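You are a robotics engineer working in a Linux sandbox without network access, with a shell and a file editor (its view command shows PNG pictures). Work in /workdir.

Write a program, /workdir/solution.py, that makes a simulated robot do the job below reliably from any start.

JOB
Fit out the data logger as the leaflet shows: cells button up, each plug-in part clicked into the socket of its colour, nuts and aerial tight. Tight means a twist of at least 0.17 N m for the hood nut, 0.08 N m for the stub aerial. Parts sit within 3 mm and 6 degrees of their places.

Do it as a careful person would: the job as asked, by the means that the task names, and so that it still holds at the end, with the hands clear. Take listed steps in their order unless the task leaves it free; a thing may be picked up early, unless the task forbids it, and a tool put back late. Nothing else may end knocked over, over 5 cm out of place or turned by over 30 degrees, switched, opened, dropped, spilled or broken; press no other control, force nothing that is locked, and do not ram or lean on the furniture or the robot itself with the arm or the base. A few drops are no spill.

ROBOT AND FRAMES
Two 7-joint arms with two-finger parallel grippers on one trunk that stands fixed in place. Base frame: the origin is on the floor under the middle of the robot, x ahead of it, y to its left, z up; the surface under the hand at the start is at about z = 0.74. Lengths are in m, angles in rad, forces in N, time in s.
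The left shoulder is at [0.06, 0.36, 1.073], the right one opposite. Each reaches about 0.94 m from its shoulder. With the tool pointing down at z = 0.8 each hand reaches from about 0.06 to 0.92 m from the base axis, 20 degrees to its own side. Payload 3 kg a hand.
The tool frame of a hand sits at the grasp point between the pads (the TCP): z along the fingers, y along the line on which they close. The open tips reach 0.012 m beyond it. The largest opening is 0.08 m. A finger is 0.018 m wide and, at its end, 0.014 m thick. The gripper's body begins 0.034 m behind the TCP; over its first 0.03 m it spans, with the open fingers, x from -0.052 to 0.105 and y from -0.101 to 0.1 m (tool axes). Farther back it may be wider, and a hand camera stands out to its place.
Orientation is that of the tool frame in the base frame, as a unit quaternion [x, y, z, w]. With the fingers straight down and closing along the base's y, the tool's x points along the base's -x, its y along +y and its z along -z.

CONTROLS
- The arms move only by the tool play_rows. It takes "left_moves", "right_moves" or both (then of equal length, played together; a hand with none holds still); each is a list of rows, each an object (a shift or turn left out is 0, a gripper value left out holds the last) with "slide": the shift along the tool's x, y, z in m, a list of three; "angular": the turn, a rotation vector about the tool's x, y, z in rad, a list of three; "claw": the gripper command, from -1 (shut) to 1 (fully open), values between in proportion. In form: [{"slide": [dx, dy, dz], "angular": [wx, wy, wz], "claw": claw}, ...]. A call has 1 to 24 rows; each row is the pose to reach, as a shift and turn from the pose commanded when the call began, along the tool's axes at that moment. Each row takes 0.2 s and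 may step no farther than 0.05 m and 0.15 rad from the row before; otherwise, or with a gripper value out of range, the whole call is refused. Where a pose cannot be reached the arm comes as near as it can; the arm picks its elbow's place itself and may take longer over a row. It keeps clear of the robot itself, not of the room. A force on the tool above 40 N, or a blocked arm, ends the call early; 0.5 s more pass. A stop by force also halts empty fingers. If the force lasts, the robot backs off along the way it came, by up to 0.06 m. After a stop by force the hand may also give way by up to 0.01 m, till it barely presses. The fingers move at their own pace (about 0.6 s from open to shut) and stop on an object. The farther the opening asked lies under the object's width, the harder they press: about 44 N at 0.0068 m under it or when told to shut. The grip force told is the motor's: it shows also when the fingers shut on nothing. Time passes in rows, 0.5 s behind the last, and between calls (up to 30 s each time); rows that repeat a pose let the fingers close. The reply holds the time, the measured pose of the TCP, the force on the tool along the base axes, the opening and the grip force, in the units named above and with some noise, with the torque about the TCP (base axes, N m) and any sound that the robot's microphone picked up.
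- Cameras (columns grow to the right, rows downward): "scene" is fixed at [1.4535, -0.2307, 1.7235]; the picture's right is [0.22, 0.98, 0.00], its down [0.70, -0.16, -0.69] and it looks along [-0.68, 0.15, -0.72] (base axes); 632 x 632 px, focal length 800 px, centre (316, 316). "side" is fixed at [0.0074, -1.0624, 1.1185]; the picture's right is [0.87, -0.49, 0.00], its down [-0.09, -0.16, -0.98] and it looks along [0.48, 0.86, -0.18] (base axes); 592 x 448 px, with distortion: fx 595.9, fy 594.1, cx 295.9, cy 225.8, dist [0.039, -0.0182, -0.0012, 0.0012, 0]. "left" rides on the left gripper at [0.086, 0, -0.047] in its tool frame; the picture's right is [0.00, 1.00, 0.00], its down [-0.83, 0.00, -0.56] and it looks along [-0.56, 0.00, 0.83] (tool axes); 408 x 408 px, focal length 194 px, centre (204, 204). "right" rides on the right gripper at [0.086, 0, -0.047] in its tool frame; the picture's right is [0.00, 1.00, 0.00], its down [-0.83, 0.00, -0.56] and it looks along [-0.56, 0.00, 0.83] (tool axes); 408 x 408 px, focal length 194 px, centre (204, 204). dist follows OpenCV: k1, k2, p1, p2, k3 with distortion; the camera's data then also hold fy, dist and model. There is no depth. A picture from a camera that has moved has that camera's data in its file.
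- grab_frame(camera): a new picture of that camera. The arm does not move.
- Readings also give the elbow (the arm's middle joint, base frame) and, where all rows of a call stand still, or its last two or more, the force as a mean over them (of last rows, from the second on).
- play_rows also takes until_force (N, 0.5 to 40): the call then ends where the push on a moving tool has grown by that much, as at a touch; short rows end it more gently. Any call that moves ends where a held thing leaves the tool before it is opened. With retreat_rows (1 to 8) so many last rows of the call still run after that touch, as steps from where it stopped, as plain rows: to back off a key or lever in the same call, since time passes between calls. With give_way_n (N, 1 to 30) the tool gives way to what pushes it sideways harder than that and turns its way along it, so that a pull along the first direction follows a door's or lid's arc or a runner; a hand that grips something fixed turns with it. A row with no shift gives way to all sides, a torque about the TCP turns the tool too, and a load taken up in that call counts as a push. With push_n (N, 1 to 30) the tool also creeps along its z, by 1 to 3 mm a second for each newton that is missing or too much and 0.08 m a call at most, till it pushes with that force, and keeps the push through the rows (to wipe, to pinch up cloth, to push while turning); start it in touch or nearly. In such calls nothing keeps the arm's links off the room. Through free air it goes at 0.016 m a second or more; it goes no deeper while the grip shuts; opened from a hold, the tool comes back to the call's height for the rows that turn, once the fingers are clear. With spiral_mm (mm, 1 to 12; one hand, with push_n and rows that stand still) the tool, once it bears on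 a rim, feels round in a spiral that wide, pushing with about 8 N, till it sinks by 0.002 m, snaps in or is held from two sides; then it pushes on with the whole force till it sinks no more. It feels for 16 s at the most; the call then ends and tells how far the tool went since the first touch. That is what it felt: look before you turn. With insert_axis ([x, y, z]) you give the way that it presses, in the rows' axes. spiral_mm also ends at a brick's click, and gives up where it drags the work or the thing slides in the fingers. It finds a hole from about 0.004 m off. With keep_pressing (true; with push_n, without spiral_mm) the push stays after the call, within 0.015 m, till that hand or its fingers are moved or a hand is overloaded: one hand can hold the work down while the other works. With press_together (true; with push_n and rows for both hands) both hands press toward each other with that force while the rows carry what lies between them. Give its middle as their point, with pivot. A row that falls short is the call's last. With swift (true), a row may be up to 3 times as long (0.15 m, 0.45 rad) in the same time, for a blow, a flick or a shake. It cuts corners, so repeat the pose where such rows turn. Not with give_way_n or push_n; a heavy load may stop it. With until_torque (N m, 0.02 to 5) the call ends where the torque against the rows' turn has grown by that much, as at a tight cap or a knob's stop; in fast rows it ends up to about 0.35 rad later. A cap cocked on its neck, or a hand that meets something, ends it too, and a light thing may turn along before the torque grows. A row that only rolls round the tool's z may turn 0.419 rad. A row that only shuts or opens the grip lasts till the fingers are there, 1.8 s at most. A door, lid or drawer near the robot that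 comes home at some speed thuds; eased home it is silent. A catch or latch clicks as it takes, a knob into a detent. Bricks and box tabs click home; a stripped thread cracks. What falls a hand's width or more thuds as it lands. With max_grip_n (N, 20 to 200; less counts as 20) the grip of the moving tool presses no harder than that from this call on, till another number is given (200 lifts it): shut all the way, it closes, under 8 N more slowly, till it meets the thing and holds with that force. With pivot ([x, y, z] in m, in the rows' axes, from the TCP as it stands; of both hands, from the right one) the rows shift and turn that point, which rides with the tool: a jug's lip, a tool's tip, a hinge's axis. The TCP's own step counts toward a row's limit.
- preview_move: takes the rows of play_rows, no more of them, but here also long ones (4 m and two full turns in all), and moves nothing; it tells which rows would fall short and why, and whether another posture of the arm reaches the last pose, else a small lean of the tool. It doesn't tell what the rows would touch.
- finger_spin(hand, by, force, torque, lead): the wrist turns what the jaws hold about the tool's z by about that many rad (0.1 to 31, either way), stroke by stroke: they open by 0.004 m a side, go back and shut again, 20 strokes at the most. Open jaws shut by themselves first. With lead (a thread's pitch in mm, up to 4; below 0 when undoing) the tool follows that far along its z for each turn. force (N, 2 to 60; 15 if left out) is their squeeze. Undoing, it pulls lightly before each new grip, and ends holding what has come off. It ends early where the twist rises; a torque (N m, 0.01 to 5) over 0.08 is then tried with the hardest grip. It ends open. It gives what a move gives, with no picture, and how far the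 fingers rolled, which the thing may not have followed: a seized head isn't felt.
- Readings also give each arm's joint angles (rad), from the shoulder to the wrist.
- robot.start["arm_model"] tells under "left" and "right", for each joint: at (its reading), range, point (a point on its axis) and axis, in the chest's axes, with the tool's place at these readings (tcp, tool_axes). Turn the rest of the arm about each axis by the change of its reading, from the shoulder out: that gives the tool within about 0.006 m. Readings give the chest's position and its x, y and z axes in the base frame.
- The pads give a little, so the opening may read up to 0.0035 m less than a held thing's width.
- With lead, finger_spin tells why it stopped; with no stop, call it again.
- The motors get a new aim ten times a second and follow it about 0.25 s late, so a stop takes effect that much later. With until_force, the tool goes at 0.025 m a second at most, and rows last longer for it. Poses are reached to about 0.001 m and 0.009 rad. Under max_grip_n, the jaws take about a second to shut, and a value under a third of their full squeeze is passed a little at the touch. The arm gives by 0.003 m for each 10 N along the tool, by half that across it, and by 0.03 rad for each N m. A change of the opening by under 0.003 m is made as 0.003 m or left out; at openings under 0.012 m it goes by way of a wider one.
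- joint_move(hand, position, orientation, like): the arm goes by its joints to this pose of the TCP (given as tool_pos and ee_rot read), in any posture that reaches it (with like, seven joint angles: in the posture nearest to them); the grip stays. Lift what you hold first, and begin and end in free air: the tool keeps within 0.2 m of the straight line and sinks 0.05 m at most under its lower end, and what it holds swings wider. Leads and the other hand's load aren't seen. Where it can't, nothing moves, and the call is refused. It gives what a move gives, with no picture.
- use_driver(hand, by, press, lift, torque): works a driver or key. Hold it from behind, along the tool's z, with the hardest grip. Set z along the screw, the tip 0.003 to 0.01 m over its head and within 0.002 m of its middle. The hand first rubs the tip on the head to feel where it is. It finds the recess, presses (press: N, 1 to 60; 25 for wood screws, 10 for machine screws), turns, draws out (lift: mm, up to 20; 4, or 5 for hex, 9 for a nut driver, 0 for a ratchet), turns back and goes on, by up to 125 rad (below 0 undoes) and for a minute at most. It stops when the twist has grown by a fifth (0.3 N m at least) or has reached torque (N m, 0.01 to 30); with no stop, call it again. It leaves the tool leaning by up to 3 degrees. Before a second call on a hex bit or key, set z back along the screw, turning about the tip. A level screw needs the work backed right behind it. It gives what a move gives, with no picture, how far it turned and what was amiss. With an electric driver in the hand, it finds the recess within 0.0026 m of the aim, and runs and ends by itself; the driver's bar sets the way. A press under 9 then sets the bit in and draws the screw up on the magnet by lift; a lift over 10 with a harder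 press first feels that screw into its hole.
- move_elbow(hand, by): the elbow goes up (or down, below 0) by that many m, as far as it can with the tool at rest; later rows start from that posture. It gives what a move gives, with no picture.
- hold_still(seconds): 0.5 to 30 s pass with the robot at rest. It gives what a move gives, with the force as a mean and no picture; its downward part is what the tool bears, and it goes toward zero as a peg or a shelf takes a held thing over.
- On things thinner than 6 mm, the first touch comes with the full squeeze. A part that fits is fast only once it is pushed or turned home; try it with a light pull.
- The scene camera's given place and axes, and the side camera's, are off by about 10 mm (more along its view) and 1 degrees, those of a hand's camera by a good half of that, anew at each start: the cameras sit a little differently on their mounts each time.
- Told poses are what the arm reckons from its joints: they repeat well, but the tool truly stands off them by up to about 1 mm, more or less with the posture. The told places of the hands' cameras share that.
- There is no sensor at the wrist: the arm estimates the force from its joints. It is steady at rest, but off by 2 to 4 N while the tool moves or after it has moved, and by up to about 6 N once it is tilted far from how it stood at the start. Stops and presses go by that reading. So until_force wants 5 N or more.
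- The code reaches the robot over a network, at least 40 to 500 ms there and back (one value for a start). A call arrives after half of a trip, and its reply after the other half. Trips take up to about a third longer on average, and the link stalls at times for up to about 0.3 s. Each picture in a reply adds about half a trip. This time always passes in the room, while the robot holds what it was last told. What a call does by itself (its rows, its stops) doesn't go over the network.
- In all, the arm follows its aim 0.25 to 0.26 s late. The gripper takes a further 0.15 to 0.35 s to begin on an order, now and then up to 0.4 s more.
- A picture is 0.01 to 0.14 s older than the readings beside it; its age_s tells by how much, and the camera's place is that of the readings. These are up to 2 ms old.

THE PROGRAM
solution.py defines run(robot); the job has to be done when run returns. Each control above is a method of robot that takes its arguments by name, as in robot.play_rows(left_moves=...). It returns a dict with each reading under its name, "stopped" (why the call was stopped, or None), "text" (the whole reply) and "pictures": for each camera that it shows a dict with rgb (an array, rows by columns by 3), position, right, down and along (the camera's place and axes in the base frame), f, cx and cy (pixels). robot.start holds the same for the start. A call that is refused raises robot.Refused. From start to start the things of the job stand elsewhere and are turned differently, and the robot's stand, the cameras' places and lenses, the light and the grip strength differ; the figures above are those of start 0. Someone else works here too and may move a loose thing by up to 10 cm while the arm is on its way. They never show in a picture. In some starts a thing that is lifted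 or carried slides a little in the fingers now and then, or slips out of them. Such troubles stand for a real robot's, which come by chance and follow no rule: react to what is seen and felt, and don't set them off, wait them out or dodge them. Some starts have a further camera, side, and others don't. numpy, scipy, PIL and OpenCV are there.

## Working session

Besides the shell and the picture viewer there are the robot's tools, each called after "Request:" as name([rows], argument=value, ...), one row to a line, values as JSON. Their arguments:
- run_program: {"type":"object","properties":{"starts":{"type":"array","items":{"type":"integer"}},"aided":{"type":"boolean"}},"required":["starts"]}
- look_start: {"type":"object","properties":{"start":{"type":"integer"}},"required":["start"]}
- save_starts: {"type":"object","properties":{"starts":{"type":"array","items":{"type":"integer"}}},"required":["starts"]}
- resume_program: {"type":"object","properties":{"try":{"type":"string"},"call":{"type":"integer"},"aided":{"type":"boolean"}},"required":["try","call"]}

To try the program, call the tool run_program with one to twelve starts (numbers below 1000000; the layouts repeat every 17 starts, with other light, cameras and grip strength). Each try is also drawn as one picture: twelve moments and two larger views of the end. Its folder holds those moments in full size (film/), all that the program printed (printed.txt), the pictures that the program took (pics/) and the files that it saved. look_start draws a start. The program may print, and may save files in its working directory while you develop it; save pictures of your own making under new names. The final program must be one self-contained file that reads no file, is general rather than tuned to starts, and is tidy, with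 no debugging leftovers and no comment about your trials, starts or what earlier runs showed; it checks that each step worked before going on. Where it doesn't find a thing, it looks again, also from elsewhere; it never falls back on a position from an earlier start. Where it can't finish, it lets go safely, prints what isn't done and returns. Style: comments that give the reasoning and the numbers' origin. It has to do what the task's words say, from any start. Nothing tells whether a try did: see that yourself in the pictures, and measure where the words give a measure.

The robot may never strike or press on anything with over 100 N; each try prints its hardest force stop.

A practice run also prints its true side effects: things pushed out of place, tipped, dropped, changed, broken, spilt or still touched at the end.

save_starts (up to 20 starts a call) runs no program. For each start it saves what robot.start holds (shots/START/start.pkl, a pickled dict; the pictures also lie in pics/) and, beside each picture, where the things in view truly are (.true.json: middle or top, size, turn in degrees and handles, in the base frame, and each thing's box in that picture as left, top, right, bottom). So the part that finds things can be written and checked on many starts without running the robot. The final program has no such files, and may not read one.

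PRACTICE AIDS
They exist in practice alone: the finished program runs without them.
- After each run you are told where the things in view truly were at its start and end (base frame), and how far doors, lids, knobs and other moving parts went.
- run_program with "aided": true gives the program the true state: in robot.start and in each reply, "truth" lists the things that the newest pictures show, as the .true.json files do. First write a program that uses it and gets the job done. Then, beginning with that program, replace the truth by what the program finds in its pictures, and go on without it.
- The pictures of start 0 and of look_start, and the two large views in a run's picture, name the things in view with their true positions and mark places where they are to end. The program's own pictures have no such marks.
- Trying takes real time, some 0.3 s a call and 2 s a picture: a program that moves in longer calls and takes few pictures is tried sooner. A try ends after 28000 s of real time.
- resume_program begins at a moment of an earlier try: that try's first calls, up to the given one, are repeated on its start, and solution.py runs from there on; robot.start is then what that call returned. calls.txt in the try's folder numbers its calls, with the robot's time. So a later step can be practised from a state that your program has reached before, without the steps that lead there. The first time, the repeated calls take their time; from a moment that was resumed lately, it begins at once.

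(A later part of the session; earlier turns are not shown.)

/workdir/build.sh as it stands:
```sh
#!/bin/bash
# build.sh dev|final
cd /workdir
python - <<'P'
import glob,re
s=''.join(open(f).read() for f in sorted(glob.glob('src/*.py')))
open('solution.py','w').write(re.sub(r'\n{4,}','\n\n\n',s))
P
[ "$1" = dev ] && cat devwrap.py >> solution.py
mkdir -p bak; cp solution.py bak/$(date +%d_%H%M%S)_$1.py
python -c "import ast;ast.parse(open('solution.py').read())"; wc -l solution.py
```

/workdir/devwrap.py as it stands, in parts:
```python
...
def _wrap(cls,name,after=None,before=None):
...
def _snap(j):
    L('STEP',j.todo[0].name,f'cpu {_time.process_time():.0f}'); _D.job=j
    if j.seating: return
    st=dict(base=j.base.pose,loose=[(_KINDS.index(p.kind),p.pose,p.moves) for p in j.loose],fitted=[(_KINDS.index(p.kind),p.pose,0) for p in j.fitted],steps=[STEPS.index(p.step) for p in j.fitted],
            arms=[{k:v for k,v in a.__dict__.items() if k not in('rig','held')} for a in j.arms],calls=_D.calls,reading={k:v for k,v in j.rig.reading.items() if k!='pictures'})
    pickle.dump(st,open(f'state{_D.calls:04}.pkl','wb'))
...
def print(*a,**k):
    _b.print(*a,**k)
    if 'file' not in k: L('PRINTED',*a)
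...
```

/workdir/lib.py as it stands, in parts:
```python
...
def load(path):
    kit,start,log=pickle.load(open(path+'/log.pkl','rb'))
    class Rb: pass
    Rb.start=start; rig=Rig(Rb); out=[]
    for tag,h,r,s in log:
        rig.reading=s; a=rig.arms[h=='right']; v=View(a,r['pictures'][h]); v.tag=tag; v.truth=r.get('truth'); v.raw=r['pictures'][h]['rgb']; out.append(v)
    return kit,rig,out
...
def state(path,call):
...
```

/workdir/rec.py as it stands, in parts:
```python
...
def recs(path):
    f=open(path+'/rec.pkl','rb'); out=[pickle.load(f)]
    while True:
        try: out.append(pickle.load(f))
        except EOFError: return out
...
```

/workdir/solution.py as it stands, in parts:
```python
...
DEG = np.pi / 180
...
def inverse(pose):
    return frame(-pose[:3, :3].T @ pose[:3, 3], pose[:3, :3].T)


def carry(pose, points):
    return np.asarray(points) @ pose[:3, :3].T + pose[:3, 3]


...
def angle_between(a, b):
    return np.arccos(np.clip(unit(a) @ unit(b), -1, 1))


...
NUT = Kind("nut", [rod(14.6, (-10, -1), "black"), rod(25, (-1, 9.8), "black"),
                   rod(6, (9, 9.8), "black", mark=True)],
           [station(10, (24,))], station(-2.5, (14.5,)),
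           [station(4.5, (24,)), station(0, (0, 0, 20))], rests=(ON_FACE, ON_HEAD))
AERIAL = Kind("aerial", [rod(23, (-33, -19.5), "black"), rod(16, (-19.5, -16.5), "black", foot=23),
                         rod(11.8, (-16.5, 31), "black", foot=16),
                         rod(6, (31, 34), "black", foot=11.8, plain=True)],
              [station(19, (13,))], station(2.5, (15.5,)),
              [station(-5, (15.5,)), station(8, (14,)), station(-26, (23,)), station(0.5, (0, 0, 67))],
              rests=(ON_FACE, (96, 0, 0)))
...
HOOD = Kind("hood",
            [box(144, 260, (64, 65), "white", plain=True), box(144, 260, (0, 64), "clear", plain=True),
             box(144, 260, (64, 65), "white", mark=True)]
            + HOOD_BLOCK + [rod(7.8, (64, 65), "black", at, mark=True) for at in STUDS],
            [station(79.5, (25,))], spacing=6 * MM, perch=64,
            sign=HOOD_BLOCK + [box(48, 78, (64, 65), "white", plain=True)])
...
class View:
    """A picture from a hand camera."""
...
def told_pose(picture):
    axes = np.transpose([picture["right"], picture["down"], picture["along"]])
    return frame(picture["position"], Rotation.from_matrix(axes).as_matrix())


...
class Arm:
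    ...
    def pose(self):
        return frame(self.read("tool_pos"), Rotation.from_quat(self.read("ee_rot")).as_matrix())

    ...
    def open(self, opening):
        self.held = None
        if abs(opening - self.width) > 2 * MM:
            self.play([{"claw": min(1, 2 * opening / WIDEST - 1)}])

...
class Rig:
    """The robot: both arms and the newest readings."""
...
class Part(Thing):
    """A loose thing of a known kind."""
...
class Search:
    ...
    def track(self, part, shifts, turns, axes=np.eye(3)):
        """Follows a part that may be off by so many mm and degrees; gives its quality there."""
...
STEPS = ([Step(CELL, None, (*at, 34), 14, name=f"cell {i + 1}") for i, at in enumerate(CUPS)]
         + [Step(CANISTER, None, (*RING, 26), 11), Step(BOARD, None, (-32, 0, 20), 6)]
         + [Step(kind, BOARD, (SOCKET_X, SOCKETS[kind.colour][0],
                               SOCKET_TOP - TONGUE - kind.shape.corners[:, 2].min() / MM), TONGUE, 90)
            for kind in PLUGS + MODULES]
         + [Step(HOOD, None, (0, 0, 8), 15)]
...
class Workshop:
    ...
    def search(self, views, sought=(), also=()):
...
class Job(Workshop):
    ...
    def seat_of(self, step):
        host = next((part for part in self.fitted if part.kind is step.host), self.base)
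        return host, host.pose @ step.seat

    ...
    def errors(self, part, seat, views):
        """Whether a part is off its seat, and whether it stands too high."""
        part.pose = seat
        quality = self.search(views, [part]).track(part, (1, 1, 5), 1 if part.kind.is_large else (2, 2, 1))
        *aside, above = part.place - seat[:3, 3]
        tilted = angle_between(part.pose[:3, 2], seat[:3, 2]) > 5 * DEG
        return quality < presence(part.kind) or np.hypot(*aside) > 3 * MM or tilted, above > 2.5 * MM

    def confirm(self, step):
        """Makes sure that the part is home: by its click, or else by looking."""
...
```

View /workdir/v/a.png

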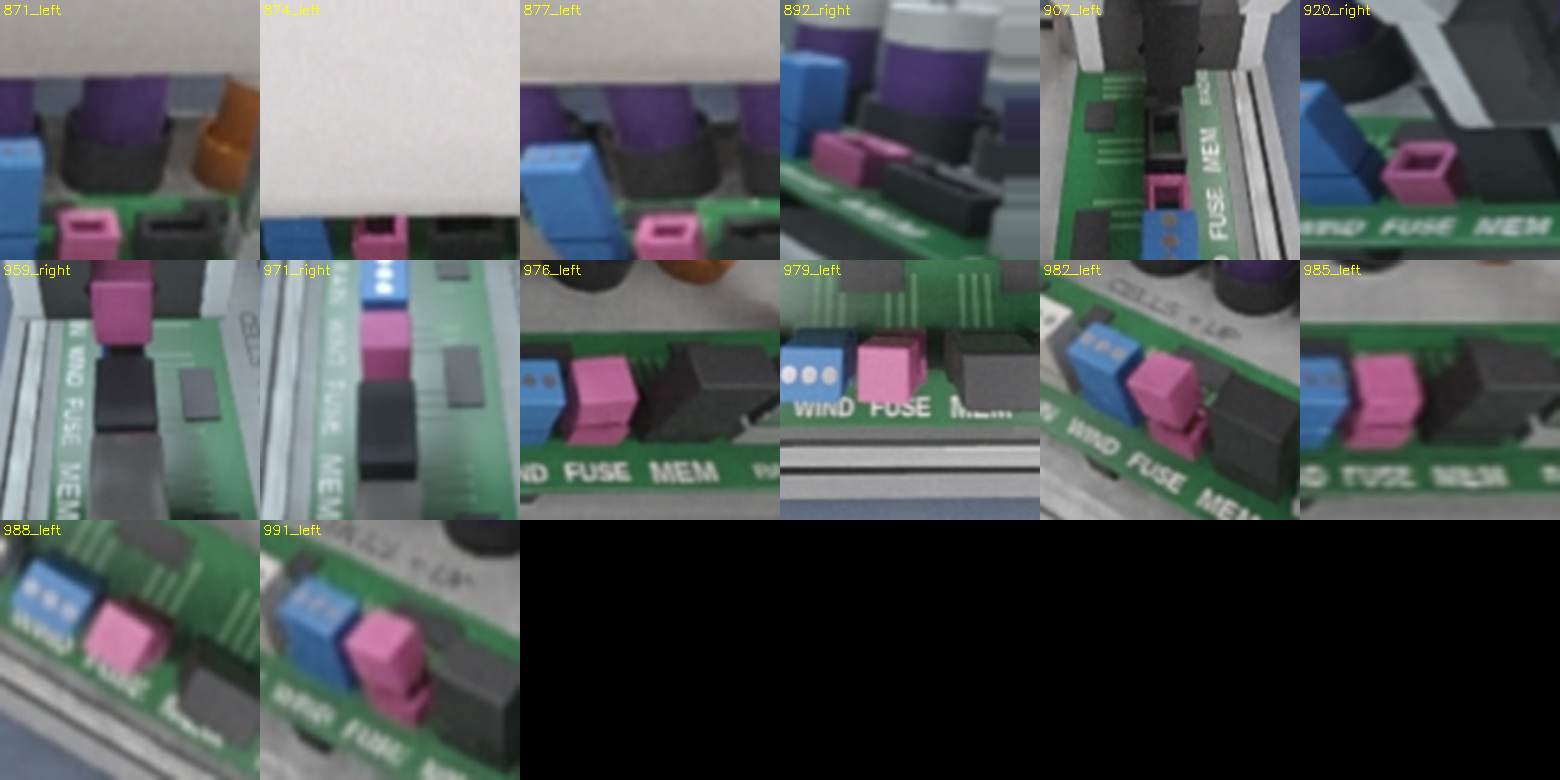

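```bash
cd /workdir && sed -n 1130,1310p solution.py; sed -n 1618,1900p solution.py
```

```text
    def __init__(self, views, kit, known, floor):
        self.views, self.kit, self.known = views, kit, list(known)
        roof = HeightMap(kit, pieces_of(thing for thing in known if thing.shape is not LEAFLET))
        self.grounds = floor, roof
        self.evidence = [Evidence(view, kit, known) for view in views]

    def score(self, shape, poses, screens=()):
        return sum(evidence.score(shape, poses, screens) for evidence in self.evidence)

    def quality(self, part, screens=(), scrap=300 * MM ** 2, piece=None):
        """The share of what shows of the part that speaks for it; less where only a scrap shows."""
        total, whole = self.score(piece or part.kind.sign, part.pose[None], screens)[:, 0]
        return total / (whole + (2500 * MM ** 2 if part.kind.is_large else scrap))

    def blobs(self, kind, colour, height, ground, middle, reach):
        """Places at a height over the ground where the views agree on a colour, best first."""
        steps = [np.arange(-r, r, 3 * MM) for r in np.broadcast_to(reach, 2)]
        points = np.dstack([*np.meshgrid(*steps), np.zeros((len(steps[1]), len(steps[0])))]) + middle
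        points[..., 2] = ground.under(points) + height
        votes, voters = 0, 0
        for evidence in self.evidence:
            index, seen = evidence.lookup(evidence.view.project(points))
            votes += seen * evidence.colours.reshape(-1, len(NAMES))[index, NAMES.index(colour)]
            voters += seen
        votes = np.maximum(votes / (voters + 1.5), 0)
        # The leaflet shows all the parts too, and the things aside may have their colours.
        on_plan = carry(inverse(self.kit), points) * (1, 1, 0) - 8 * MM * Z
        votes[LEAFLET.solids[0].gap(on_plan) < 0] = 0
        if kind is not HOOD:
            votes[ASIDE.gap(on_plan) < 60 * MM] = 0
        votes = cv2.GaussianBlur(votes, (0, 0), 12 if kind is BOARD else 1.3)
        peaks = (votes > 0.04) & (votes == cv2.dilate(votes, np.ones((9, 9))))
        return points[peaks][np.argsort(-votes[peaks])]

    def airs(self, kind, poses):
        """How high each pose lies above the floor and above the roof."""
        points = kind.sign.bulk @ poses[:, :3, :3].transpose(0, 2, 1) + poses[:, None, :3, 3]
        return [ground.air(points) - kind.perch for ground in self.grounds]

    def merit(self, kind, poses, falling=0):
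        """Scores poses after lifting them out of the floor, or dropping them to floor (1) or roof (2).

        A part that leans or floats needs something under it, which is rare: that costs a share.
        """
        floor, roof = self.airs(kind, poses)
        sink = np.choose(falling, [np.minimum(floor, 0), floor, roof])
        poses[:, 2, 3] -= sink
        leaning = np.minimum(kind.lean(poses[:, 2, :3]) / (20 * DEG), 1)
        floating = np.maximum(roof - sink, 0) / (20 * MM)
        return self.score(kind.sign, poses)[0] * (1 - 0.12 * np.minimum(leaning + floating, 4))

    def climb(self, kind, poses):
        """Improves the best few poses by ever smaller random steps; gives the best."""
        floor, roof = self.airs(kind, poses)
        falling = np.repeat((1, 2), (len(poses), np.sum(roof < floor - 2 * MM)))
        poses = np.vstack([poses, poses[roof < floor - 2 * MM]])
        scores, climbers, radius = self.merit(kind, poses, falling), [], kind.sign.radius
        for _ in range(5):   # five that differ in attitude by 40 degrees or more
            climbers.append(poses[scores.argmax()])
            scores[np.einsum("nij,ij->n", poses[:, :3, :3], climbers[-1][:3, :3]) > 2.5] = -np.inf
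        climbers, count = np.array(climbers), 42
        sigmas = np.r_[[0.2 * radius] * 2, 3 * MM, [0.02 if kind.is_large else 0.25] * 2, 0.2]
        for size in np.geomspace(1, 2.5 * MM / radius, 16 if kind.is_large else 10):
            steps = CHANCE.normal(size=(len(climbers) * count, 6)) * size * sigmas
            steps[CHANCE.random(len(steps)) < 0.5, 3:5] = 0
            steps[::count] = 0
            tried = all_nudged(np.repeat(climbers, count, 0), steps)
            falling = np.resize((0, 1, 0, 1, 0, 2), len(tried))
            scores = self.merit(kind, tried, falling).reshape(-1, count)
            climbers = tried[scores.argmax(1) + count * np.arange(len(scores))]
            climbers = climbers[np.argsort(-scores.max(1))[:5 if size > 0.4 else 2]]
        return climbers[0]

    def around(self, kind, place):
        """The best pose of a kind near a place, trying each way that it can lie."""
        fine = 2 if kind is BOARD else 1   # being long and narrow, it has to be met more exactly
        attitudes = [turn(yaw * Z) @ rest for rest in kind.rests for yaw in np.arange(0, 360, 20 / fine) * DEG
                     if yaw == 0 or not (kind.is_round and abs(rest[2, 2]) > 0.99)]
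        steps = np.linspace(-0.5, 0.5, 4 * fine + 1)
        offsets = np.array([(x, y, 0) for x in steps for y in steps if np.hypot(x, y) < 0.6])
        places = place + offsets * kind.sign.radius
        return self.climb(kind, frames(np.repeat(places, len(attitudes), 0),
                                       np.tile(attitudes, (len(places), 1, 1))))

    def candidates(self, kind, wanted, middle, reach):
        """Likely poses for so many parts of a kind.

        Black has many false leads. A pale part may hardly show against the table, so it is also
        sought higher up, against what lies behind it, and beside every black tongue.
        """
        clues = [(kind.colour, kind.perch + 8 * MM)]
        clues += [(kind.colour, 22 * MM), ("black", 6 * MM)] * kind.is_pale
        count = 3 if kind.is_large else 4 if kind.is_pale else 8 if kind.colour == "black" else wanted + 1
        places = np.vstack([self.blobs(kind, *clue, ground, middle, reach)[:count]
                            for ground in self.grounds for clue in clues])
        return [Part(kind, self.around(kind, place)) for place in apart(places, 8 * MM)]

    def find(self, kinds, middle, reach, phantoms=()):
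        """Finds a part for each of the kinds; the clearest are taken first and then explained away.

        The hood may cover known things, so it is sought before these are explained away. The board
        bears the others' colours, so it comes next. Colours leave no doubt, black things differ in
        shape, pale ones come last. Phantoms proved not to be there before.
        """
        def rank(kind):
            return 0 if kind is BOARD else 3 if kind.is_pale else 2 if kind.colour == "black" else 1

        for evidence in self.evidence:
            evidence.weights *= evidence.on_table   # the room beyond the table has all colours
        known = list(self.known)
        found = self.choose([kind for kind in kinds if kind is HOOD], middle, reach, phantoms)
        for evidence, thing in itertools.product(self.evidence, known):
            evidence.explain(thing)
        others = sorted((kind for kind in kinds if kind is not HOOD), key=rank)
        for _, group in itertools.groupby(others, rank):
            found += self.choose(list(group), middle, reach, phantoms)
        return found

    def choose(self, wanted, middle, reach, phantoms):
        """Finds parts of kinds that may be taken for each other, the best match first."""
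        found, tried = [], [part for kind in dict.fromkeys(wanted)
                            for part in self.candidates(kind, wanted.count(kind), middle, reach)]
        while tried := [part for part in tried if part.kind in wanted]:
            part = tried.pop(np.argmax([self.merit(part.kind, part.pose[None])[0] for part in tried]))
            part.quality = self.quality(part)
            if part.kind in (CELL, CANISTER):   # their white caps may look just like the table
                part.quality = max(part.quality, 0.6 * self.quality(part, [part], piece=part.kind.body))
            if part.quality > presence(part.kind) and not any(
                    old.kind is part.kind and distance(old.pose, part.pose) < 8 * MM for old in phantoms):
                self.polish(part)
                found.append(part)
                wanted.remove(part.kind)
        return found

    def polish(self, part):
        """Fits a found part to the edges, lying flat if it nearly does, and adds it to the known."""
        kind = part.kind
        if kind.is_large:
            self.rock(part)
        fit_edges(part, self.views, leeway(3, 10), self.known, (5, 3, 2) if kind.is_large else (2, 1.5))
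        level = levelled(kind, part.pose)
        rise = np.ptp(kind.shape.corners @ (level - part.pose)[2, :3])
        # Whatever could prop one end of a large part up is thicker than 9 mm.
        if kind.lean(part.pose[2, :3]) < 7 * DEG and rise < 9 * MM:
            part.pose = level
            fit_edges(part, self.views, leeway(2, (0.1, 0.1, 10)), self.known, (1.5,))
        self.known.append(part)
        for evidence in self.evidence:
            evidence.explain(part)

    def rock(self, part):
        """Finds how a large part leans, by tilting its whole outline about its sign."""
        pivot, sigmas = shift(*part.kind.sign.middle), np.r_[[4 * MM] * 3, 12 * DEG, 12 * DEG, 3 * DEG]
        for size in np.geomspace(1, 0.06, 8):
            steps = np.vstack([np.zeros(6), CHANCE.normal(size=(300, 6)) * sigmas * size])
            poses = all_nudged(part.pose @ pivot, steps) @ inverse(pivot)
            part.pose = poses[self.score(part.shape, poses)[0].argmax()]

    def track(self, part, shifts, turns, axes=np.eye(3)):
        """Follows a part that may be off by so many mm and degrees; gives its quality there."""
        anchor, prior, scrap = part.pose, leeway(shifts, turns, axes), 50 * MM ** 2
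        scatter, best = np.linalg.cholesky(np.linalg.inv(prior)), np.zeros(6)
        for size in (1.5, 0.7, 0.3):
            steps = best + np.vstack([np.zeros(6), CHANCE.normal(size=(300, 6)) @ scatter.T * size])
            totals, wholes = self.score(part.kind.sign, all_nudged(anchor, steps), self.known)
            best = steps[np.argmax(totals / (wholes[0] + scrap) - 0.008 * np.sum(steps @ prior * steps, 1))]
        part.pose = nudged(anchor, best)
        fit_edges(part, self.views, prior, self.known, anchor=anchor)
        part.quality = self.quality(part, self.known, scrap)
        return part.quality


def levelled(kind, pose):
    """The pose turned about its origin into the nearest way of lying still."""
    up = pose[2, :3]
    ups = [sign * rest[2] for rest in kind.rests for sign in (1, -1)]
    if kind.is_round:
        ups = [unit(up * (1, 1, 0)) * np.hypot(*rest[2, :2]) + rest[2, 2] * Z for rest in kind.rests]
    return pose @ frame(axes=swing(max(ups, key=lambda other: other @ up), up))



# ---------------------------------------------------------------- the workplace

class Step:
    """One part to fit: its seat in its host's frame (mm), and how far above that it first may touch."""

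    def __init__(self, kind, host, place, entry, yaw=0, name=None):
        self.kind, self.host, self.entry, self.name = kind, host, entry * MM, name or kind.name
        self.seat = frame(np.array(place) * MM, turn(yaw * DEG * Z))
        self.clicks = host is BOARD


# In the leaflet's order. The base's floor is 8 mm high, its rails 20 mm, the hood's top 73 mm.
STEPS = ([Step(CELL, None, (*at, 34), 14, name=f"cell {i + 1}") for i, at in enumerate(CUPS)]
         + [Step(CANISTER, None, (*RING, 26), 11), Step(BOARD, None, (-32, 0, 20), 6)]
         + [Step(kind, BOARD, (SOCKET_X, SOCKETS[kind.colour][0],
                               SOCKET_TOP - TONGUE - kind.shape.corners[:, 2].min() / MM), TONGUE, 90)
            for kind in PLUGS + MODULES]
         + [Step(HOOD, None, (0, 0, 8), 15)]
         + [Step(NUT, None, (*at, 83.5), 12, name=f"nut {i + 1}") for i, at in enumerate(STUDS)]
         + [Step(AERIAL, HOOD, (0, 0, 82.4 + 33), 10)])


class Workshop:
    """What the robot knows of the table, and how it looks and moves there."""

    def __init__(self, robot):
        self.rig = Rig(robot)
        self.arms = self.rig.arms
        self.base = None
        self.loose, self.fitted = [], []
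        self.gone = []       # parts that have left their places and are yet to be looked for
        self.phantoms = []   # parts that proved not to be where they seemed
        self.failures = []   # the hand's poses in grasps that have failed

    @property
    def kit(self):
        return self.base.pose

    @property
    def open_steps(self):
        return [step for step in STEPS if not any(part.step is step for part in self.fitted)]

    def things(self, without=()):
        """Everything that is known to stand on the table."""
        fixed = [Thing(shape, self.kit) for shape in (HOLDERS, RACK, LEAFLET)]
        return [thing for thing in [self.base, *fixed, *self.fitted, *self.loose] if thing not in without]

    def room(self, without=()):
        return Room(self.kit, self.things(without) + self.gone, self.failures)

    def search(self, views, sought=(), also=()):
        if not views:
            raise Trouble("no hand can look there")
        known = self.things(sought)
        for index, part in enumerate(self.fitted):
            if part.kind is HOOD and part in known:   # what it covers explains nothing in a picture
                known = self.things([*sought, self.base, *self.fitted[:index]])
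        floors = [carry(self.kit, solid.corners) for solid in BASE.solids[:1] + RACK.solids]
        floors += [part.pieces()[0] for part in known if isinstance(part, Part) and part.kind.is_large]
        return Search(views, self.kit, known + list(also), HeightMap(self.kit, floors))

    # ------------------------------------------------------------ moving

    def travel(self, arm, goal, opening=None):
        """Takes a hand to the goal, after sending the other aside if that may be in the way."""
        other = self.rig.other(arm)
        nearest = max(other.side * arm.pose[1, 3], other.side * goal[1, 3])
        # A hand is 0.2 m wide, and its forearm needs room too.
        if not other.held and other.side * other.pose[1, 3] < min(nearest + 0.36, 0.45):
            self.rest(other)
        self.carry_over(arm, goal, opening)

    def carry_over(self, arm, goal, opening=None):
        """Swings to the goal; failing that, by a detour or higher up."""
        upright = hand_pose(goal[:3, 3] + (0, 0.05 * arm.side, 0.05), lean_and_yaw(goal)[1])
        for detour, spare in ((None, 0), (upright, 0), (self.rest_pose(arm), 0), (None, 0.04), (None, 0.09)):
            if detour is not None:
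                with suppress(NoWay):
                    self.hop(arm, detour)
            with suppress(NoWay):
                return self.hop(arm, goal, opening, spare)
        raise NoWay(f"the {arm.name} arm finds no way to its goal")

    def hop(self, arm, goal, opening=None, spare=0.0):
        """Goes up, across and down to the goal, high enough to clear everything on the way."""
        first, last = self.route(arm, goal, opening, spare)
        if distance(first, arm.pose) > 1 * MM:
            arm.move(first)
        if opening is not None:
            arm.open(opening)
        if not is_near(last, arm.pose, 2 * MM):
            arm.swing_to(last)
        if distance(last, goal) > 1 * MM:
            arm.feel_to(goal)

    def route(self, arm, goal, opening, spare):
        """The ends of a swing, so high above the hand and the goal that its whole arc is clear."""
        ends, room, shares = [arm.pose, goal], self.room(), np.linspace(0, 1, 40)
        points = hand_at(np.eye(4), max(arm.width, opening or 0))
        if arm.held:
            points = np.vstack([points, carry(arm.hold, arm.held.shape.bulk)])
        for _ in range(8):
            first, last = (arm.solve(end) for end in ends)
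            if last is None:
                break
            postures = np.linspace(arm.read("joint angles") if first is None else first, last, len(shares))
            poses = [arm.forward(joints)[0] for joints in postures]
            # Where the arm's present posture stands in for the first end's, that lies higher.
            higher = (ends[0][2, 3] - poses[0][2, 3]) * (1 - shares) * (first is None)
            lifts = np.array([room.lift(carry(pose, points)) for pose in poses]) + spare - higher
            if max(pose[2, 3] for pose in poses + ends) > max(HIGHEST, arm.pose[2, 3] + 10 * MM):
                break
            if lifts.max() < 0:
                return ends
            # Each end rises by what is missing near it.
            ends = [shift(z=np.max((lifts + 4 * MM) * np.minimum(2 * near, 1), initial=0)) @ end
                    for end, near in zip(ends, (1 - shares, shares))]
        raise NoWay(f"the {arm.name} arm has no clear way")

    @staticmethod
    def rest_pose(arm):
        return hand_pose((0.34, 0.47 * arm.side, 1.0))

    def rest(self, arm):
        self.carry_over(arm, self.rest_pose(arm), None if arm.held else WIDEST)

    # ------------------------------------------------------------ looking

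    def look(self, arm):
        self.rig.call("hold_still", seconds=0.5)   # the arm is still settling when a move returns
        return View(arm, self.rig.robot.grab_frame(camera=arm.name)["pictures"][arm.name])

    def view_of(self, arm, target, eye, yaw=None):
        """Looks at the target from the eye, or from an easier place; gives one view or none."""
        room = self.room()
        yaws = np.arange(-180, 180, 30) * DEG if yaw is None else [yaw]
        now = arm.wound_yaw(arm.pose)
        easier = arm.shoulder + 0.4 * unit((eye - arm.shoulder) * (1, 1, 0)) - 0.03 * Z - eye
        for retreat in np.arange(0, min(np.linalg.norm(easier), 0.3), 0.03):
            options = []
            for turned, pitch in itertools.product(yaws, np.array([30, 15, 0, -15, -30]) * DEG):
                pose = hand_pose((0, 0, 0), turned, pitch)
                pose[:3, 3] = eye + retreat * unit(easier) - (pose @ arm.mount)[:3, 3]
                # The aerial, 67 mm high, might stand there unrecognised.
                pose[2, 3] += max(0, self.kit[2, 3] + 70 * MM - hand_at(pose, WIDEST)[:, 2].min())
                x, y, depth = carry(inverse(pose @ arm.mount), target)
                # The fingers fill the picture from 0.3 of the focal length below its middle.
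                if abs(x) < 0.65 * depth and -0.7 * depth < y < 0.12 * depth:
                    cost = np.hypot(x, y + 0.2 * depth) / depth + abs(pitch) + abs(arm.wound_yaw(pose) - now)
                    options.append((cost, pose))
            for _, pose in sorted(options, key=lambda option: option[0]):
                if room.lift(hand_at(pose, WIDEST)) < -8 * MM and awkwardness(arm, pose) < np.inf:
                    with suppress(NoWay):
                        self.travel(arm, pose, WIDEST)
                        return [self.look(arm)]
                    break
        return []

    def look_round(self, part, scale=1.0):
        """Views of a part's place from three sides, at so many times the nearest useful distance."""
        target = carry(part.pose, part.kind.sign.middle)
        arm, scale = self.arms[int(target[1] < 0)], scale + 0.6 * part.kind.is_large
        return [view for offset in ((-0.06, 0.06, 0.125), (0.03, 0, 0.135), (-0.06, -0.06, 0.125))
                for view in self.view_of(arm, target, target + scale * np.array(offset))]

    def tour(self, arm, stops, jitter):
        """Views of places given in the kit's frame."""
        targets = [carry(self.kit, (x + jitter, y + jitter, 0)) for x, y in stops]
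        return [view for target in targets
                for view in self.view_of(arm, target, target + (-0.08 + 2 * jitter, 0, 0.23), 0)]

    def find_base(self):
        """Finds the base roughly: from where the hands are, or else from above other places."""
        for place in (None, (0.55, 0.25), (0.55, 0.45), (0.4, 0.15), (0.65, 0.35)):
            for arm in self.arms:
                if place:
                    arm.swing_to(hand_pose((place[0], arm.side * place[1], 1.07), pitch=10 * DEG))
                match, pose = rough_kit(self.look(arm))
                if match > BASE_MATCH:
                    self.base = Thing(BASE, pose)
                    return
        raise Trouble("the logger's base is nowhere to be seen")

    def calibrate(self, arm):
        """Finds how the camera truly sits on the hand, from views of the base with the wrist turned."""
        for height in (0.22, 0.25, 0.28):
            views, middle = [], self.base.place
            for yaw in np.array([-100, -50, 50, 0]) * DEG * arm.side:
                views += self.view_of(arm, middle, middle + height * Z - 0.07 * turn(yaw * Z) @ X, yaw)
            if len(views) >= 3:
                rough_mount(arm, views)
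                match, pose = max(map(rough_kit, views), key=lambda found: found[0])
                base = Thing(BASE, pose)
                if match > BASE_MATCH and fit_mount(arm, base, views) < 0.6:   # a right fit leaves 0.3 px
                    self.base = base
                    return views
        raise Trouble(f"the {arm.name} camera can't be calibrated")

    def missing(self):
        """The kinds of the parts that are still to fit and not known to be anywhere."""
        kinds = [step.kind for step in self.open_steps]
        for part in self.loose + [arm.held for arm in self.arms if arm.held]:
            kinds.remove(part.kind)
        return kinds

    def rivals(self, part):
        """The missing kinds of which one may have been taken for this part."""
        return [kind for kind in self.missing() if kind.resembles(part.kind)]

    def gather(self, views, middle, reach):
        """Books the missing parts that show in the views; a faint one has to pass a closer look."""
        for _ in range(4):
            if not self.missing():
                return
            found = self.search(views).find(self.missing(), middle, reach, self.phantoms)
            if not found:
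                return
            self.loose += found
            for part in found:
                if part.quality < 0.33 and part in self.loose:
                    self.inspect(part)

    def survey(self, views=()):
        """Looks all over the table for the missing parts; then farther round, and from elsewhere."""
        left, right = self.arms
        views = list(views)
        for jitter in (0, 0.04, -0.04):
            if not self.missing():
                return
            views += self.tour(left, [(0.05, 0.3), (-0.05, 0.24), (0.1, 0.03), (-0.17, 0.05)], jitter)
            views += self.tour(right, [(-0.13, -0.18), (0.02, -0.18), (0.17, -0.2), (0.17, -0.36),
                                       (0.02, -0.37), (-0.13, -0.37)], jitter)
            if jitter:
                views += self.tour(right, [(-0.27, -0.4), (-0.27, -0.18), (0, -0.04)], jitter)
                views += self.tour(left, [(0, 0.1), (-0.27, 0.1), (-0.22, 0.3)], jitter)
                for part in list(self.loose):
                    if part in self.loose and self.rivals(part):
                        self.inspect(part)
            self.gather(views, carry(self.kit, (-0.04, -0.04, 0)), (0.33, 0.49))
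            views = views[-6:]
        if self.missing():
            self.phantoms.clear()   # one of them may have been there after all

    def seek_gone(self):
        """Looks for each part that has gone round the place where it would have landed."""
        while self.gone:
            part = self.gone[0]
            air = HeightMap(self.kit, pieces_of(self.things())).air(carry(part.pose, part.shape.bulk))
            part.pose = shift(z=-max(air, 0)) @ part.pose
            views = self.look_round(part, 1.7)
            self.gone.remove(part)
            self.gather(views, part.place, 0.15)

    def inspect(self, part):
        """Takes a close look at a part and its neighbours. Gives the views; none if it is not there."""
        views, target = self.look_round(part), carry(part.pose, part.kind.sign.middle)
        near = [part] + [other for other in self.loose if other is not part and not other.kind.is_large
                         and distance(other.pose, part.pose) < 70 * MM]
        kinds = [other.kind for other in near] + self.rivals(part)
        found, seen = self.search(views, near).find(kinds, target, 90 * MM), []
        pairs = sorted(itertools.product(near, found), key=lambda pair: distance(pair[0].pose, pair[1].pose))
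        for other, new in pairs:
            if new.kind is other.kind and other not in seen and new not in seen:
                other.pose, other.quality = new.pose, new.quality
                seen += [other, new]
        rivals = [new for new in found if new not in seen and new.quality > 1.5 * presence(new.kind)]
        self.loose += rivals
        mistaken = any(distance(new.pose, part.pose) < new.shape.radius for new in rivals)
        # A part in a cup or a socket is mostly hidden, which only tracking allows for.
        if part in seen or (not mistaken
                            and self.search(views, [part]).track(part, 2, 3) > 1.5 * presence(part.kind)):
            return views
        self.dismiss(part)
        return []

    def dismiss(self, part):
        """Strikes off a part that has proved not to be there."""
        self.loose.remove(part)
        self.phantoms.append(Part(part.kind, part.pose))
```

```bash
cd /workdir && cp -r src bak/src_run023 && cp solution.py bak/final_run023.py && cat drops.json; ls hook.py resume.pkl 2>&1; grep -h -A4 "not home yet" runs/0{18,19,20}_start*/log.txt | grep "push:" | head -20; ./build.sh dev && cat >> solution.py <<'EOF'
def _stop(j):
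    _snap(j); raise SystemExit
_wrap(Job,'advance',None,_stop)
EOF
```

```text
{"64":{"hood":0.6},"56":{"radio module":0.3},"66":{"memory module":0.7}}
ls: cannot access 'hook.py': No such file or directory
ls: cannot access 'resume.pkl': No such file or directory
[1170.9 c780 p168]   push: before [ 0.  -1.1  3.9] after [ 0.4 -1.   1.9] click
[ 948.4 c597 p116]   push: before [0.7 0.8 3. ] after [ 2.1 -0.2 -0. ] click
2436 solution.py
```

Request:
run_program(starts=[112], aided=true)

```text
start 112: the program ran to its end; ended at 132 s after 69 calls; force stops 0; side effects: none; picture: runs/024_start112/film.png
truly, at the start (base frame, m): lithium cell middle [0.801, -0.049, 0.775], turned -1.0 degrees; lithium cell middle [0.736, -0.069, 0.775], turned -79.0 degrees; lithium cell middle [0.874, -0.165, 0.765], turned -134.0 degrees; lithium cell middle [0.844, -0.312, 0.753], turned -8.0 degrees; desiccant canister middle [0.773, -0.245, 0.768], turned 86.0 degrees; circuit board middle [0.807, 0.09, 0.768], turned -90.0 degrees; logger hood middle [0.685, 0.322, 0.797], turned 175.0 degrees; terminal plug middle [0.518, -0.279, 0.746], turned 45.0 degrees; terminal plug middle [0.54, -0.165, 0.756], turned -91.0 degrees; terminal plug middle [0.64, -0.12, 0.763], turned -90.0 degrees; terminal plug middle [0.615, -0.117, 0.756], turned -81.0 degrees; blade fuse middle [0.558, -0.088, 0.756], turned 0.0 degrees; memory module middle [0.611, -0.281, 0.746], turned -72.0 degrees; radio module middle [0.681, -0.119, 0.756], turned -35.0 degrees; hood nut middle [0.714, -0.265, 0.76], turned 167.0 degrees; hood nut middle [0.732, -0.181, 0.76], turned 30.0 degrees
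truly, at the end (base frame, m): lithium cell middle [0.801, -0.049, 0.775], turned -1.0 degrees; lithium cell middle [0.736, -0.069, 0.775], turned -79.0 degrees; lithium cell middle [0.874, -0.165, 0.765], turned -134.0 degrees; lithium cell middle [0.844, -0.312, 0.753], turned -8.0 degrees; desiccant canister middle [0.773, -0.245, 0.768], turned 86.0 degrees; circuit board middle [0.807, 0.09, 0.768], turned -90.0 degrees; logger hood middle [0.685, 0.322, 0.797], turned 175.0 degrees; terminal plug middle [0.518, -0.279, 0.746], turned 45.0 degrees; terminal plug middle [0.54, -0.165, 0.756], turned -91.0 degrees; terminal plug middle [0.64, -0.12, 0.763], turned -90.0 degrees; terminal plug middle [0.615, -0.117, 0.756], turned -81.0 degrees; blade fuse middle [0.558, -0.088, 0.756], turned 0.0 degrees; memory module middle [0.611, -0.281, 0.746], turned -72.0 degrees; radio module middle [0.681, -0.119, 0.756], turned -35.0 degrees; hood nut middle [0.714, -0.265, 0.76], turned 167.0 degrees; hood nut middle [0.732, -0.181, 0.76], turned 30.0 degrees
CRASH  "solution.py", line 1955, in persist
    if action():
       ~~~~~~^^
  File "solution.py", line 2340, in g
    pre=before(self,*a,**k) if before else None
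        ~~~~~~^^^^^^^^^^^^^
  File "solution.py", line 2438, in _stop
    _snap(j); raise SystemExit
              ^^^^^^^^^^^^^^^^
SystemExit
```

```bash
cd /workdir && ls runs/024_start112; sed -n '/^def told_pose/,/^def fit_edges/p' solution.py | head -90; sed -n '/^def leeway/,/^$/p' solution.py; cat rec.py
```

```text
calls.txt
film
film.png
log.txt
pics
printed.txt
rec.pkl
solution.py
state0068.pkl
def told_pose(picture):
    axes = np.transpose([picture["right"], picture["down"], picture["along"]])
    return frame(picture["position"], Rotation.from_matrix(axes).as_matrix())


def lean_and_yaw(pose):
    """Splits a hand's attitude into a turn about the vertical and then a lean from straight down."""
    lean = swing(-Z, pose[:3, 2])
    return turn_of(lean), heading((lean.T @ pose[:3, :3] @ DOWN)[:, 0])


def is_near(goal, pose, within):
    error = difference(goal, pose)
    return np.linalg.norm(error[:3]) < within and np.linalg.norm(error[3:]) < within / 0.12


class Arm:
    """One arm: its readings, its kinematics and its moves."""

    def __init__(self, rig, name):
        self.rig, self.name = rig, name
        self.side = 1 if name == "left" else -1
        start = rig.reading
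        model = start["arm_model"][name]
        chest = frame(start["chest position"], np.transpose(start["chest axes"]))
        self.at = np.array(model["at"])
        # Near the end of the last joint the arm would swing its elbow out to help, so keep well off.
        self.lowest, self.highest = np.transpose(model["range"]) + np.outer((1, -1), [0.08] * 6 + [0.3])
        self.pivots = carry(chest, model["point"])
        self.axes = unit(np.array(model["axis"]) @ chest[:3, :3].T)
        axes = Rotation.from_matrix(np.transpose(model["tool_axes"])).as_matrix()
        self.tool_at = chest @ frame(model["tcp"], axes)
        self.shoulder = self.pivots[1]
        self.told_mount = inverse(self.pose) @ told_pose(start["pictures"][name])
        self.mount = self.told_mount   # the camera in the tool frame, until it is calibrated
        self.light = None   # the bare table's tones in its camera
        # The part in the fingers, its pose in the tool frame and the opening when it was taken.
        self.held = self.hold = self.held_width = None

    def read(self, what):
        return np.array(self.rig.reading[f"{self.name}_{what}"])

    @property
    def pose(self):
        return frame(self.read("tool_pos"), Rotation.from_quat(self.read("ee_rot")).as_matrix())

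    @property
    def width(self):
        return float(self.read("width"))

    def to_wrist(self, pose):
        return pose[:3, 3] - 0.2 * pose[:3, 2] - self.shoulder

    def wound_yaw(self, pose):
        """The hand's yaw, counted the way round that the last joint can go."""
        middle = heading(self.to_wrist(pose)) + self.side * (self.lowest[6] + self.highest[6]) / 2
        return middle + wrapped(lean_and_yaw(pose)[1] - middle)

    def forward(self, joints):
        """The tool's pose and Jacobian at these joint angles."""
        moved, axes, pivots = np.eye(4), [], []
        for axis, pivot, angle in zip(self.axes, self.pivots, joints - self.at):
            axes.append(moved[:3, :3] @ axis)
            pivots.append(carry(moved, pivot))
            rotation = turn(axis * angle)
            moved = moved @ frame(pivot - rotation @ pivot, rotation)
        pose = moved @ self.tool_at
        return pose, np.hstack([np.cross(axes, pose[:3, 3] - pivots), axes]).T

    def solve(self, pose):
        """Joint angles for a pose with the elbow up; None if it is out of reach."""
        reach = self.to_wrist(pose)
        if np.linalg.norm(reach) > 0.85 or np.hypot(*reach[:2]) < 0.2:
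            return None
        bearing = heading(reach)
        roll = self.side * (self.wound_yaw(pose) - bearing)
        joints = np.array([-self.side * bearing, 0.2, 0, 2, 0, 1, roll])
        for _ in range(30):
            joints = np.clip(joints, self.lowest, self.highest)
            reached, jacobian = self.forward(joints)
            error = difference(pose, reached)
            if np.linalg.norm(error[:3]) < 1 * MM and np.linalg.norm(error[3:]) < 0.01:
                return joints if joints[3] > LEAST_BEND else None
            # The third joint swings the elbow out sideways, so it is used least.
            freedom = jacobian * np.array([1, 1, 0.05, 1, 1, 1, 1])
            step = freedom.T @ np.linalg.solve(freedom @ jacobian.T + 1e-4 * np.eye(6), error)
            joints = joints + step * min(1, 0.4 / abs(step).max())
        return None

    def play(self, rows, **options):
def leeway(shifts, turns, axes=np.eye(3)):
    """Information matrix of a pose that may be off by so many mm and degrees along these axes."""
    sigmas = np.r_[np.broadcast_to(shifts, 3) * MM, np.broadcast_to(turns, 3) * DEG]
    both = np.kron(np.eye(2), axes)
    return both @ np.diag(sigmas ** -2.0) @ both.T

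import pickle,sys,numpy as np
def recs(path):
    f=open(path+'/rec.pkl','rb'); out=[pickle.load(f)]
    while True:
        try: out.append(pickle.load(f))
        except EOFError: return out
if __name__=='__main__':
    r=recs(sys.argv[1]); h=sys.argv[2]
    for i in range(int(sys.argv[3]),int(sys.argv[4])+1):
        n,x=r[i]
        if isinstance(x,str) or n=='grab_frame': print(i,n,x if isinstance(x,str) else ''); continue
        print(i,n,round(x['time_s'],1),np.round(np.array(x[h+'_tool_pos'])*1000,1),x[h+'_ee_rot'],'F',x[h+'_contact_force'],'w',x[h+'_width'],'q',x[h+'_joint angles'],x['stopped'])
        if len(sys.argv)>5: print('    ',x['text'][:int(sys.argv[5])])
```

```bash
cd /workdir && sed -n '/^class View/,/^def fit_edges/p' solution.py | head -40; cat > t42.py <<'EOF'
# the cocked fuse of 022_start112, tracked offline with several ranges
from lib import *
import json
r=recs('runs/024_start112'); st=pickle.load(open('runs/024_start112/state0068.pkl','rb'))
class Rb: start=r[0]
rig=Rig(Rb)
for a,d in zip(rig.arms,st['arms']): a.mount=d['mount']; a.light=d['light']
def view(n,w=0.08):
    f=glob.glob(f'runs/022_start112/pics/{n}_*.json')[0]; h=f[:-5].split('_')[-1]; a=rig.arms[h=='right']
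    p=json.load(open(f)); p['rgb']=cv2.imread(f[:-5]+'.png')[:,:,::-1].copy()
    t=told_pose(p)@inverse(a.told_mount)
    rig.reading={**rig.reading,h+'_tool_pos':t[:3,3],h+'_ee_rot':Rotation.from_matrix(t[:3,:3]).as_quat(),h+'_width':w}
    v=View(a,p); v.raw=p['rgb']; return v
j=state('runs/024_start112',68)
def setup(n):
    j.fitted=[]
    for s in STEPS[:n]:
        p=Part(s.kind,j.seat_of(s)[1]); p.step=s; j.fitted.append(p)
    j.loose=[p for p in j.loose if p.kind in(HOOD,NUT,AERIAL)]
if __name__=='__main__':
  for name,n,sets in (('cocked',13,([view(971,0.022)],[view(971,0.022)]+[view(k) for k in(976,979,982)],[view(k) for k in(976,979,982)],[view(k) for k in(1128,1131,1134)],[view(k) for k in(1202,1205,1211)])),
                    ('empty',13,([view(907,0.012)],[view(k) for k in(871,877,920)])),):
    setup(n); part=j.fitted[-1]; seat=part.pose
    for vs in sets:
        for sh,tu in (((1,1,5),(2,2,1)),((2,2,5),(6,6,2)),((2,2,5),(10,10,2))):
            part.pose=seat; q=j.search(vs,[part]).track(part,sh,tu)
            tip=carry(part.pose,part.shape.corners[:,2].min()*Z)-carry(seat,part.shape.corners[:,2].min()*Z)
            print(name,len(vs),sh,tu,f'q {q:.2f}',(part.place-seat[:3,3])*1000,'tip',tip*1000,'tilt %.1f'%(angle_between(part.pose[:3,2],Z)/DEG))
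EOF
python t42.py
```

```text
class View:
    """A picture from a hand camera."""

    def __init__(self, arm, picture):
        self.arm = arm
        # The camera's told axes have more digits than the tool's quaternion.
        axes = told_pose(picture)[:3, :3] @ arm.told_mount[:3, :3].T
        self.tool = frame(arm.pose[:3, 3], axes)
        self.hand = Thing(hand_shape(round(arm.width * 1e4)), self.tool)
        self.f, self.centre = picture["f"], np.array([picture["cx"], picture["cy"]]) - 0.5
        self.rgb = cv2.GaussianBlur(np.asarray(picture["rgb"], np.float32), (0, 0), 0.7)
        self.size = np.array(self.rgb.shape[1::-1])

    @property
    def camera(self):
        return self.tool @ self.arm.mount

    @property
    def eye(self):
        return self.camera[:3, 3]

    def pixels(self, local):
        """Where points given in the camera's frame show."""
        return local[..., :2] / np.maximum(local[..., 2:], 5 * MM) * self.f + self.centre

    def project(self, points):
        return self.pixels(carry(inverse(self.camera), points))

    def within(self, pixels, border=4):
        return np.all((pixels > border) & (pixels < self.size - 1 - border), -1)

    def outline(self, corners):
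        """The pixel outline of a convex piece, cut off where it reaches behind the camera."""
        local = carry(inverse(self.camera), corners) - 10 * MM * Z
        ahead, behind = local[local[:, 2] > 0], local[local[:, 2] <= 0, None]
        cuts = ahead + (behind - ahead) * ahead[:, 2:] / (ahead[:, 2:] - behind[..., 2:])
        pixels = self.pixels(np.vstack([ahead, cuts.reshape(-1, 3)]) + 10 * MM * Z)
        return cv2.convexHull(np.round(pixels).astype(np.int32)) if len(ahead) else -np.ones((3, 2), np.int32)

    def nearest_edges(self, points, tangents, reach):
cocked 1 (1, 1, 5) (2, 2, 1) q 0.56 [1.89 0.48 6.94] tip [1.77 0.42 6.94] tilt 0.7
cocked 1 (2, 2, 5) (6, 6, 2) q 0.58 [2.07 1.39 5.37] tip [ 2.07 -0.13  5.47] tilt 8.0
cocked 1 (2, 2, 5) (10, 10, 2) q 0.57 [2.05 1.17 5.5 ] tip [ 2.02 -0.51  5.63] tilt 8.8
cocked 4 (1, 1, 5) (2, 2, 1) q 0.59 [2.07 2.27 4.66] tip [2.13 1.01 4.73] tilt 6.6
cocked 4 (2, 2, 5) (6, 6, 2) q 0.59 [2.11 1.66 4.87] tip [ 2.25 -0.59  5.1 ] tilt 11.8
cocked 4 (2, 2, 5) (10, 10, 2) q 0.59 [2.11 1.57 4.94] tip [ 2.25 -0.82  5.21] tilt 12.5
cocked 3 (1, 1, 5) (2, 2, 1) q 0.57 [2.02 2.42 4.78] tip [2.08 1.25 4.85] tilt 6.1
cocked 3 (2, 2, 5) (6, 6, 2) q 0.58 [2.08 1.68 4.98] tip [ 2.22 -0.6   5.22] tilt 12.0
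cocked 3 (2, 2, 5) (10, 10, 2) q 0.58 [2.08 1.55 5.05] tip [ 2.21 -0.92  5.33] tilt 13.0
cocked 3 (1, 1, 5) (2, 2, 1) q 0.58 [1.77 2.2  5.1 ] tip [1.89 0.9  5.17] tilt 6.8
cocked 3 (2, 2, 5) (6, 6, 2) q 0.59 [1.8  1.91 5.2 ] tip [ 1.97 -0.06  5.38] tilt 10.4
cocked 3 (2, 2, 5) (10, 10, 2) q 0.59 [1.8  1.85 5.21] tip [ 1.97 -0.23  5.41] tilt 10.9
cocked 3 (1, 1, 5) (2, 2, 1) q 0.57 [3.07 1.59 5.2 ] tip [3.12 1.6  5.2 ] tilt 0.3
cocked 3 (2, 2, 5) (6, 6, 2) q 0.58 [3.13 1.61 5.19] tip [3.24 1.64 5.19] tilt 0.6
cocked 3 (2, 2, 5) (10, 10, 2) q 0.57 [3.17 1.7  5.19] tip [3.32 1.82 5.19] tilt 1.1
empty 1 (1, 1, 5) (2, 2, 1) q 0.35 [  2.03   0.4  -13.11] tip [  1.79   0.36 -13.11] tilt 1.2
empty 1 (2, 2, 5) (6, 6, 2) q 0.25 [ 2.76  0.63 -5.52] tip [ 2.31  0.35 -5.51] tilt 2.8
empty 1 (2, 2, 5) (10, 10, 2) q 0.25 [ 2.56  0.57 -5.55] tip [ 1.91  0.24 -5.53] tilt 3.8
empty 3 (1, 1, 5) (2, 2, 1) q 0.56 [  0.02  -0.47 -11.31] tip [ -0.11  -0.55 -11.31] tilt 0.8
empty 3 (2, 2, 5) (6, 6, 2) q 0.55 [ -0.4   -0.52 -11.14] tip [ -0.88  -0.6  -11.13] tilt 2.5
empty 3 (2, 2, 5) (10, 10, 2) q 0.50 [  0.07  -0.62 -10.83] tip [ -2.62  -0.45 -10.5 ] tilt 14.2
```

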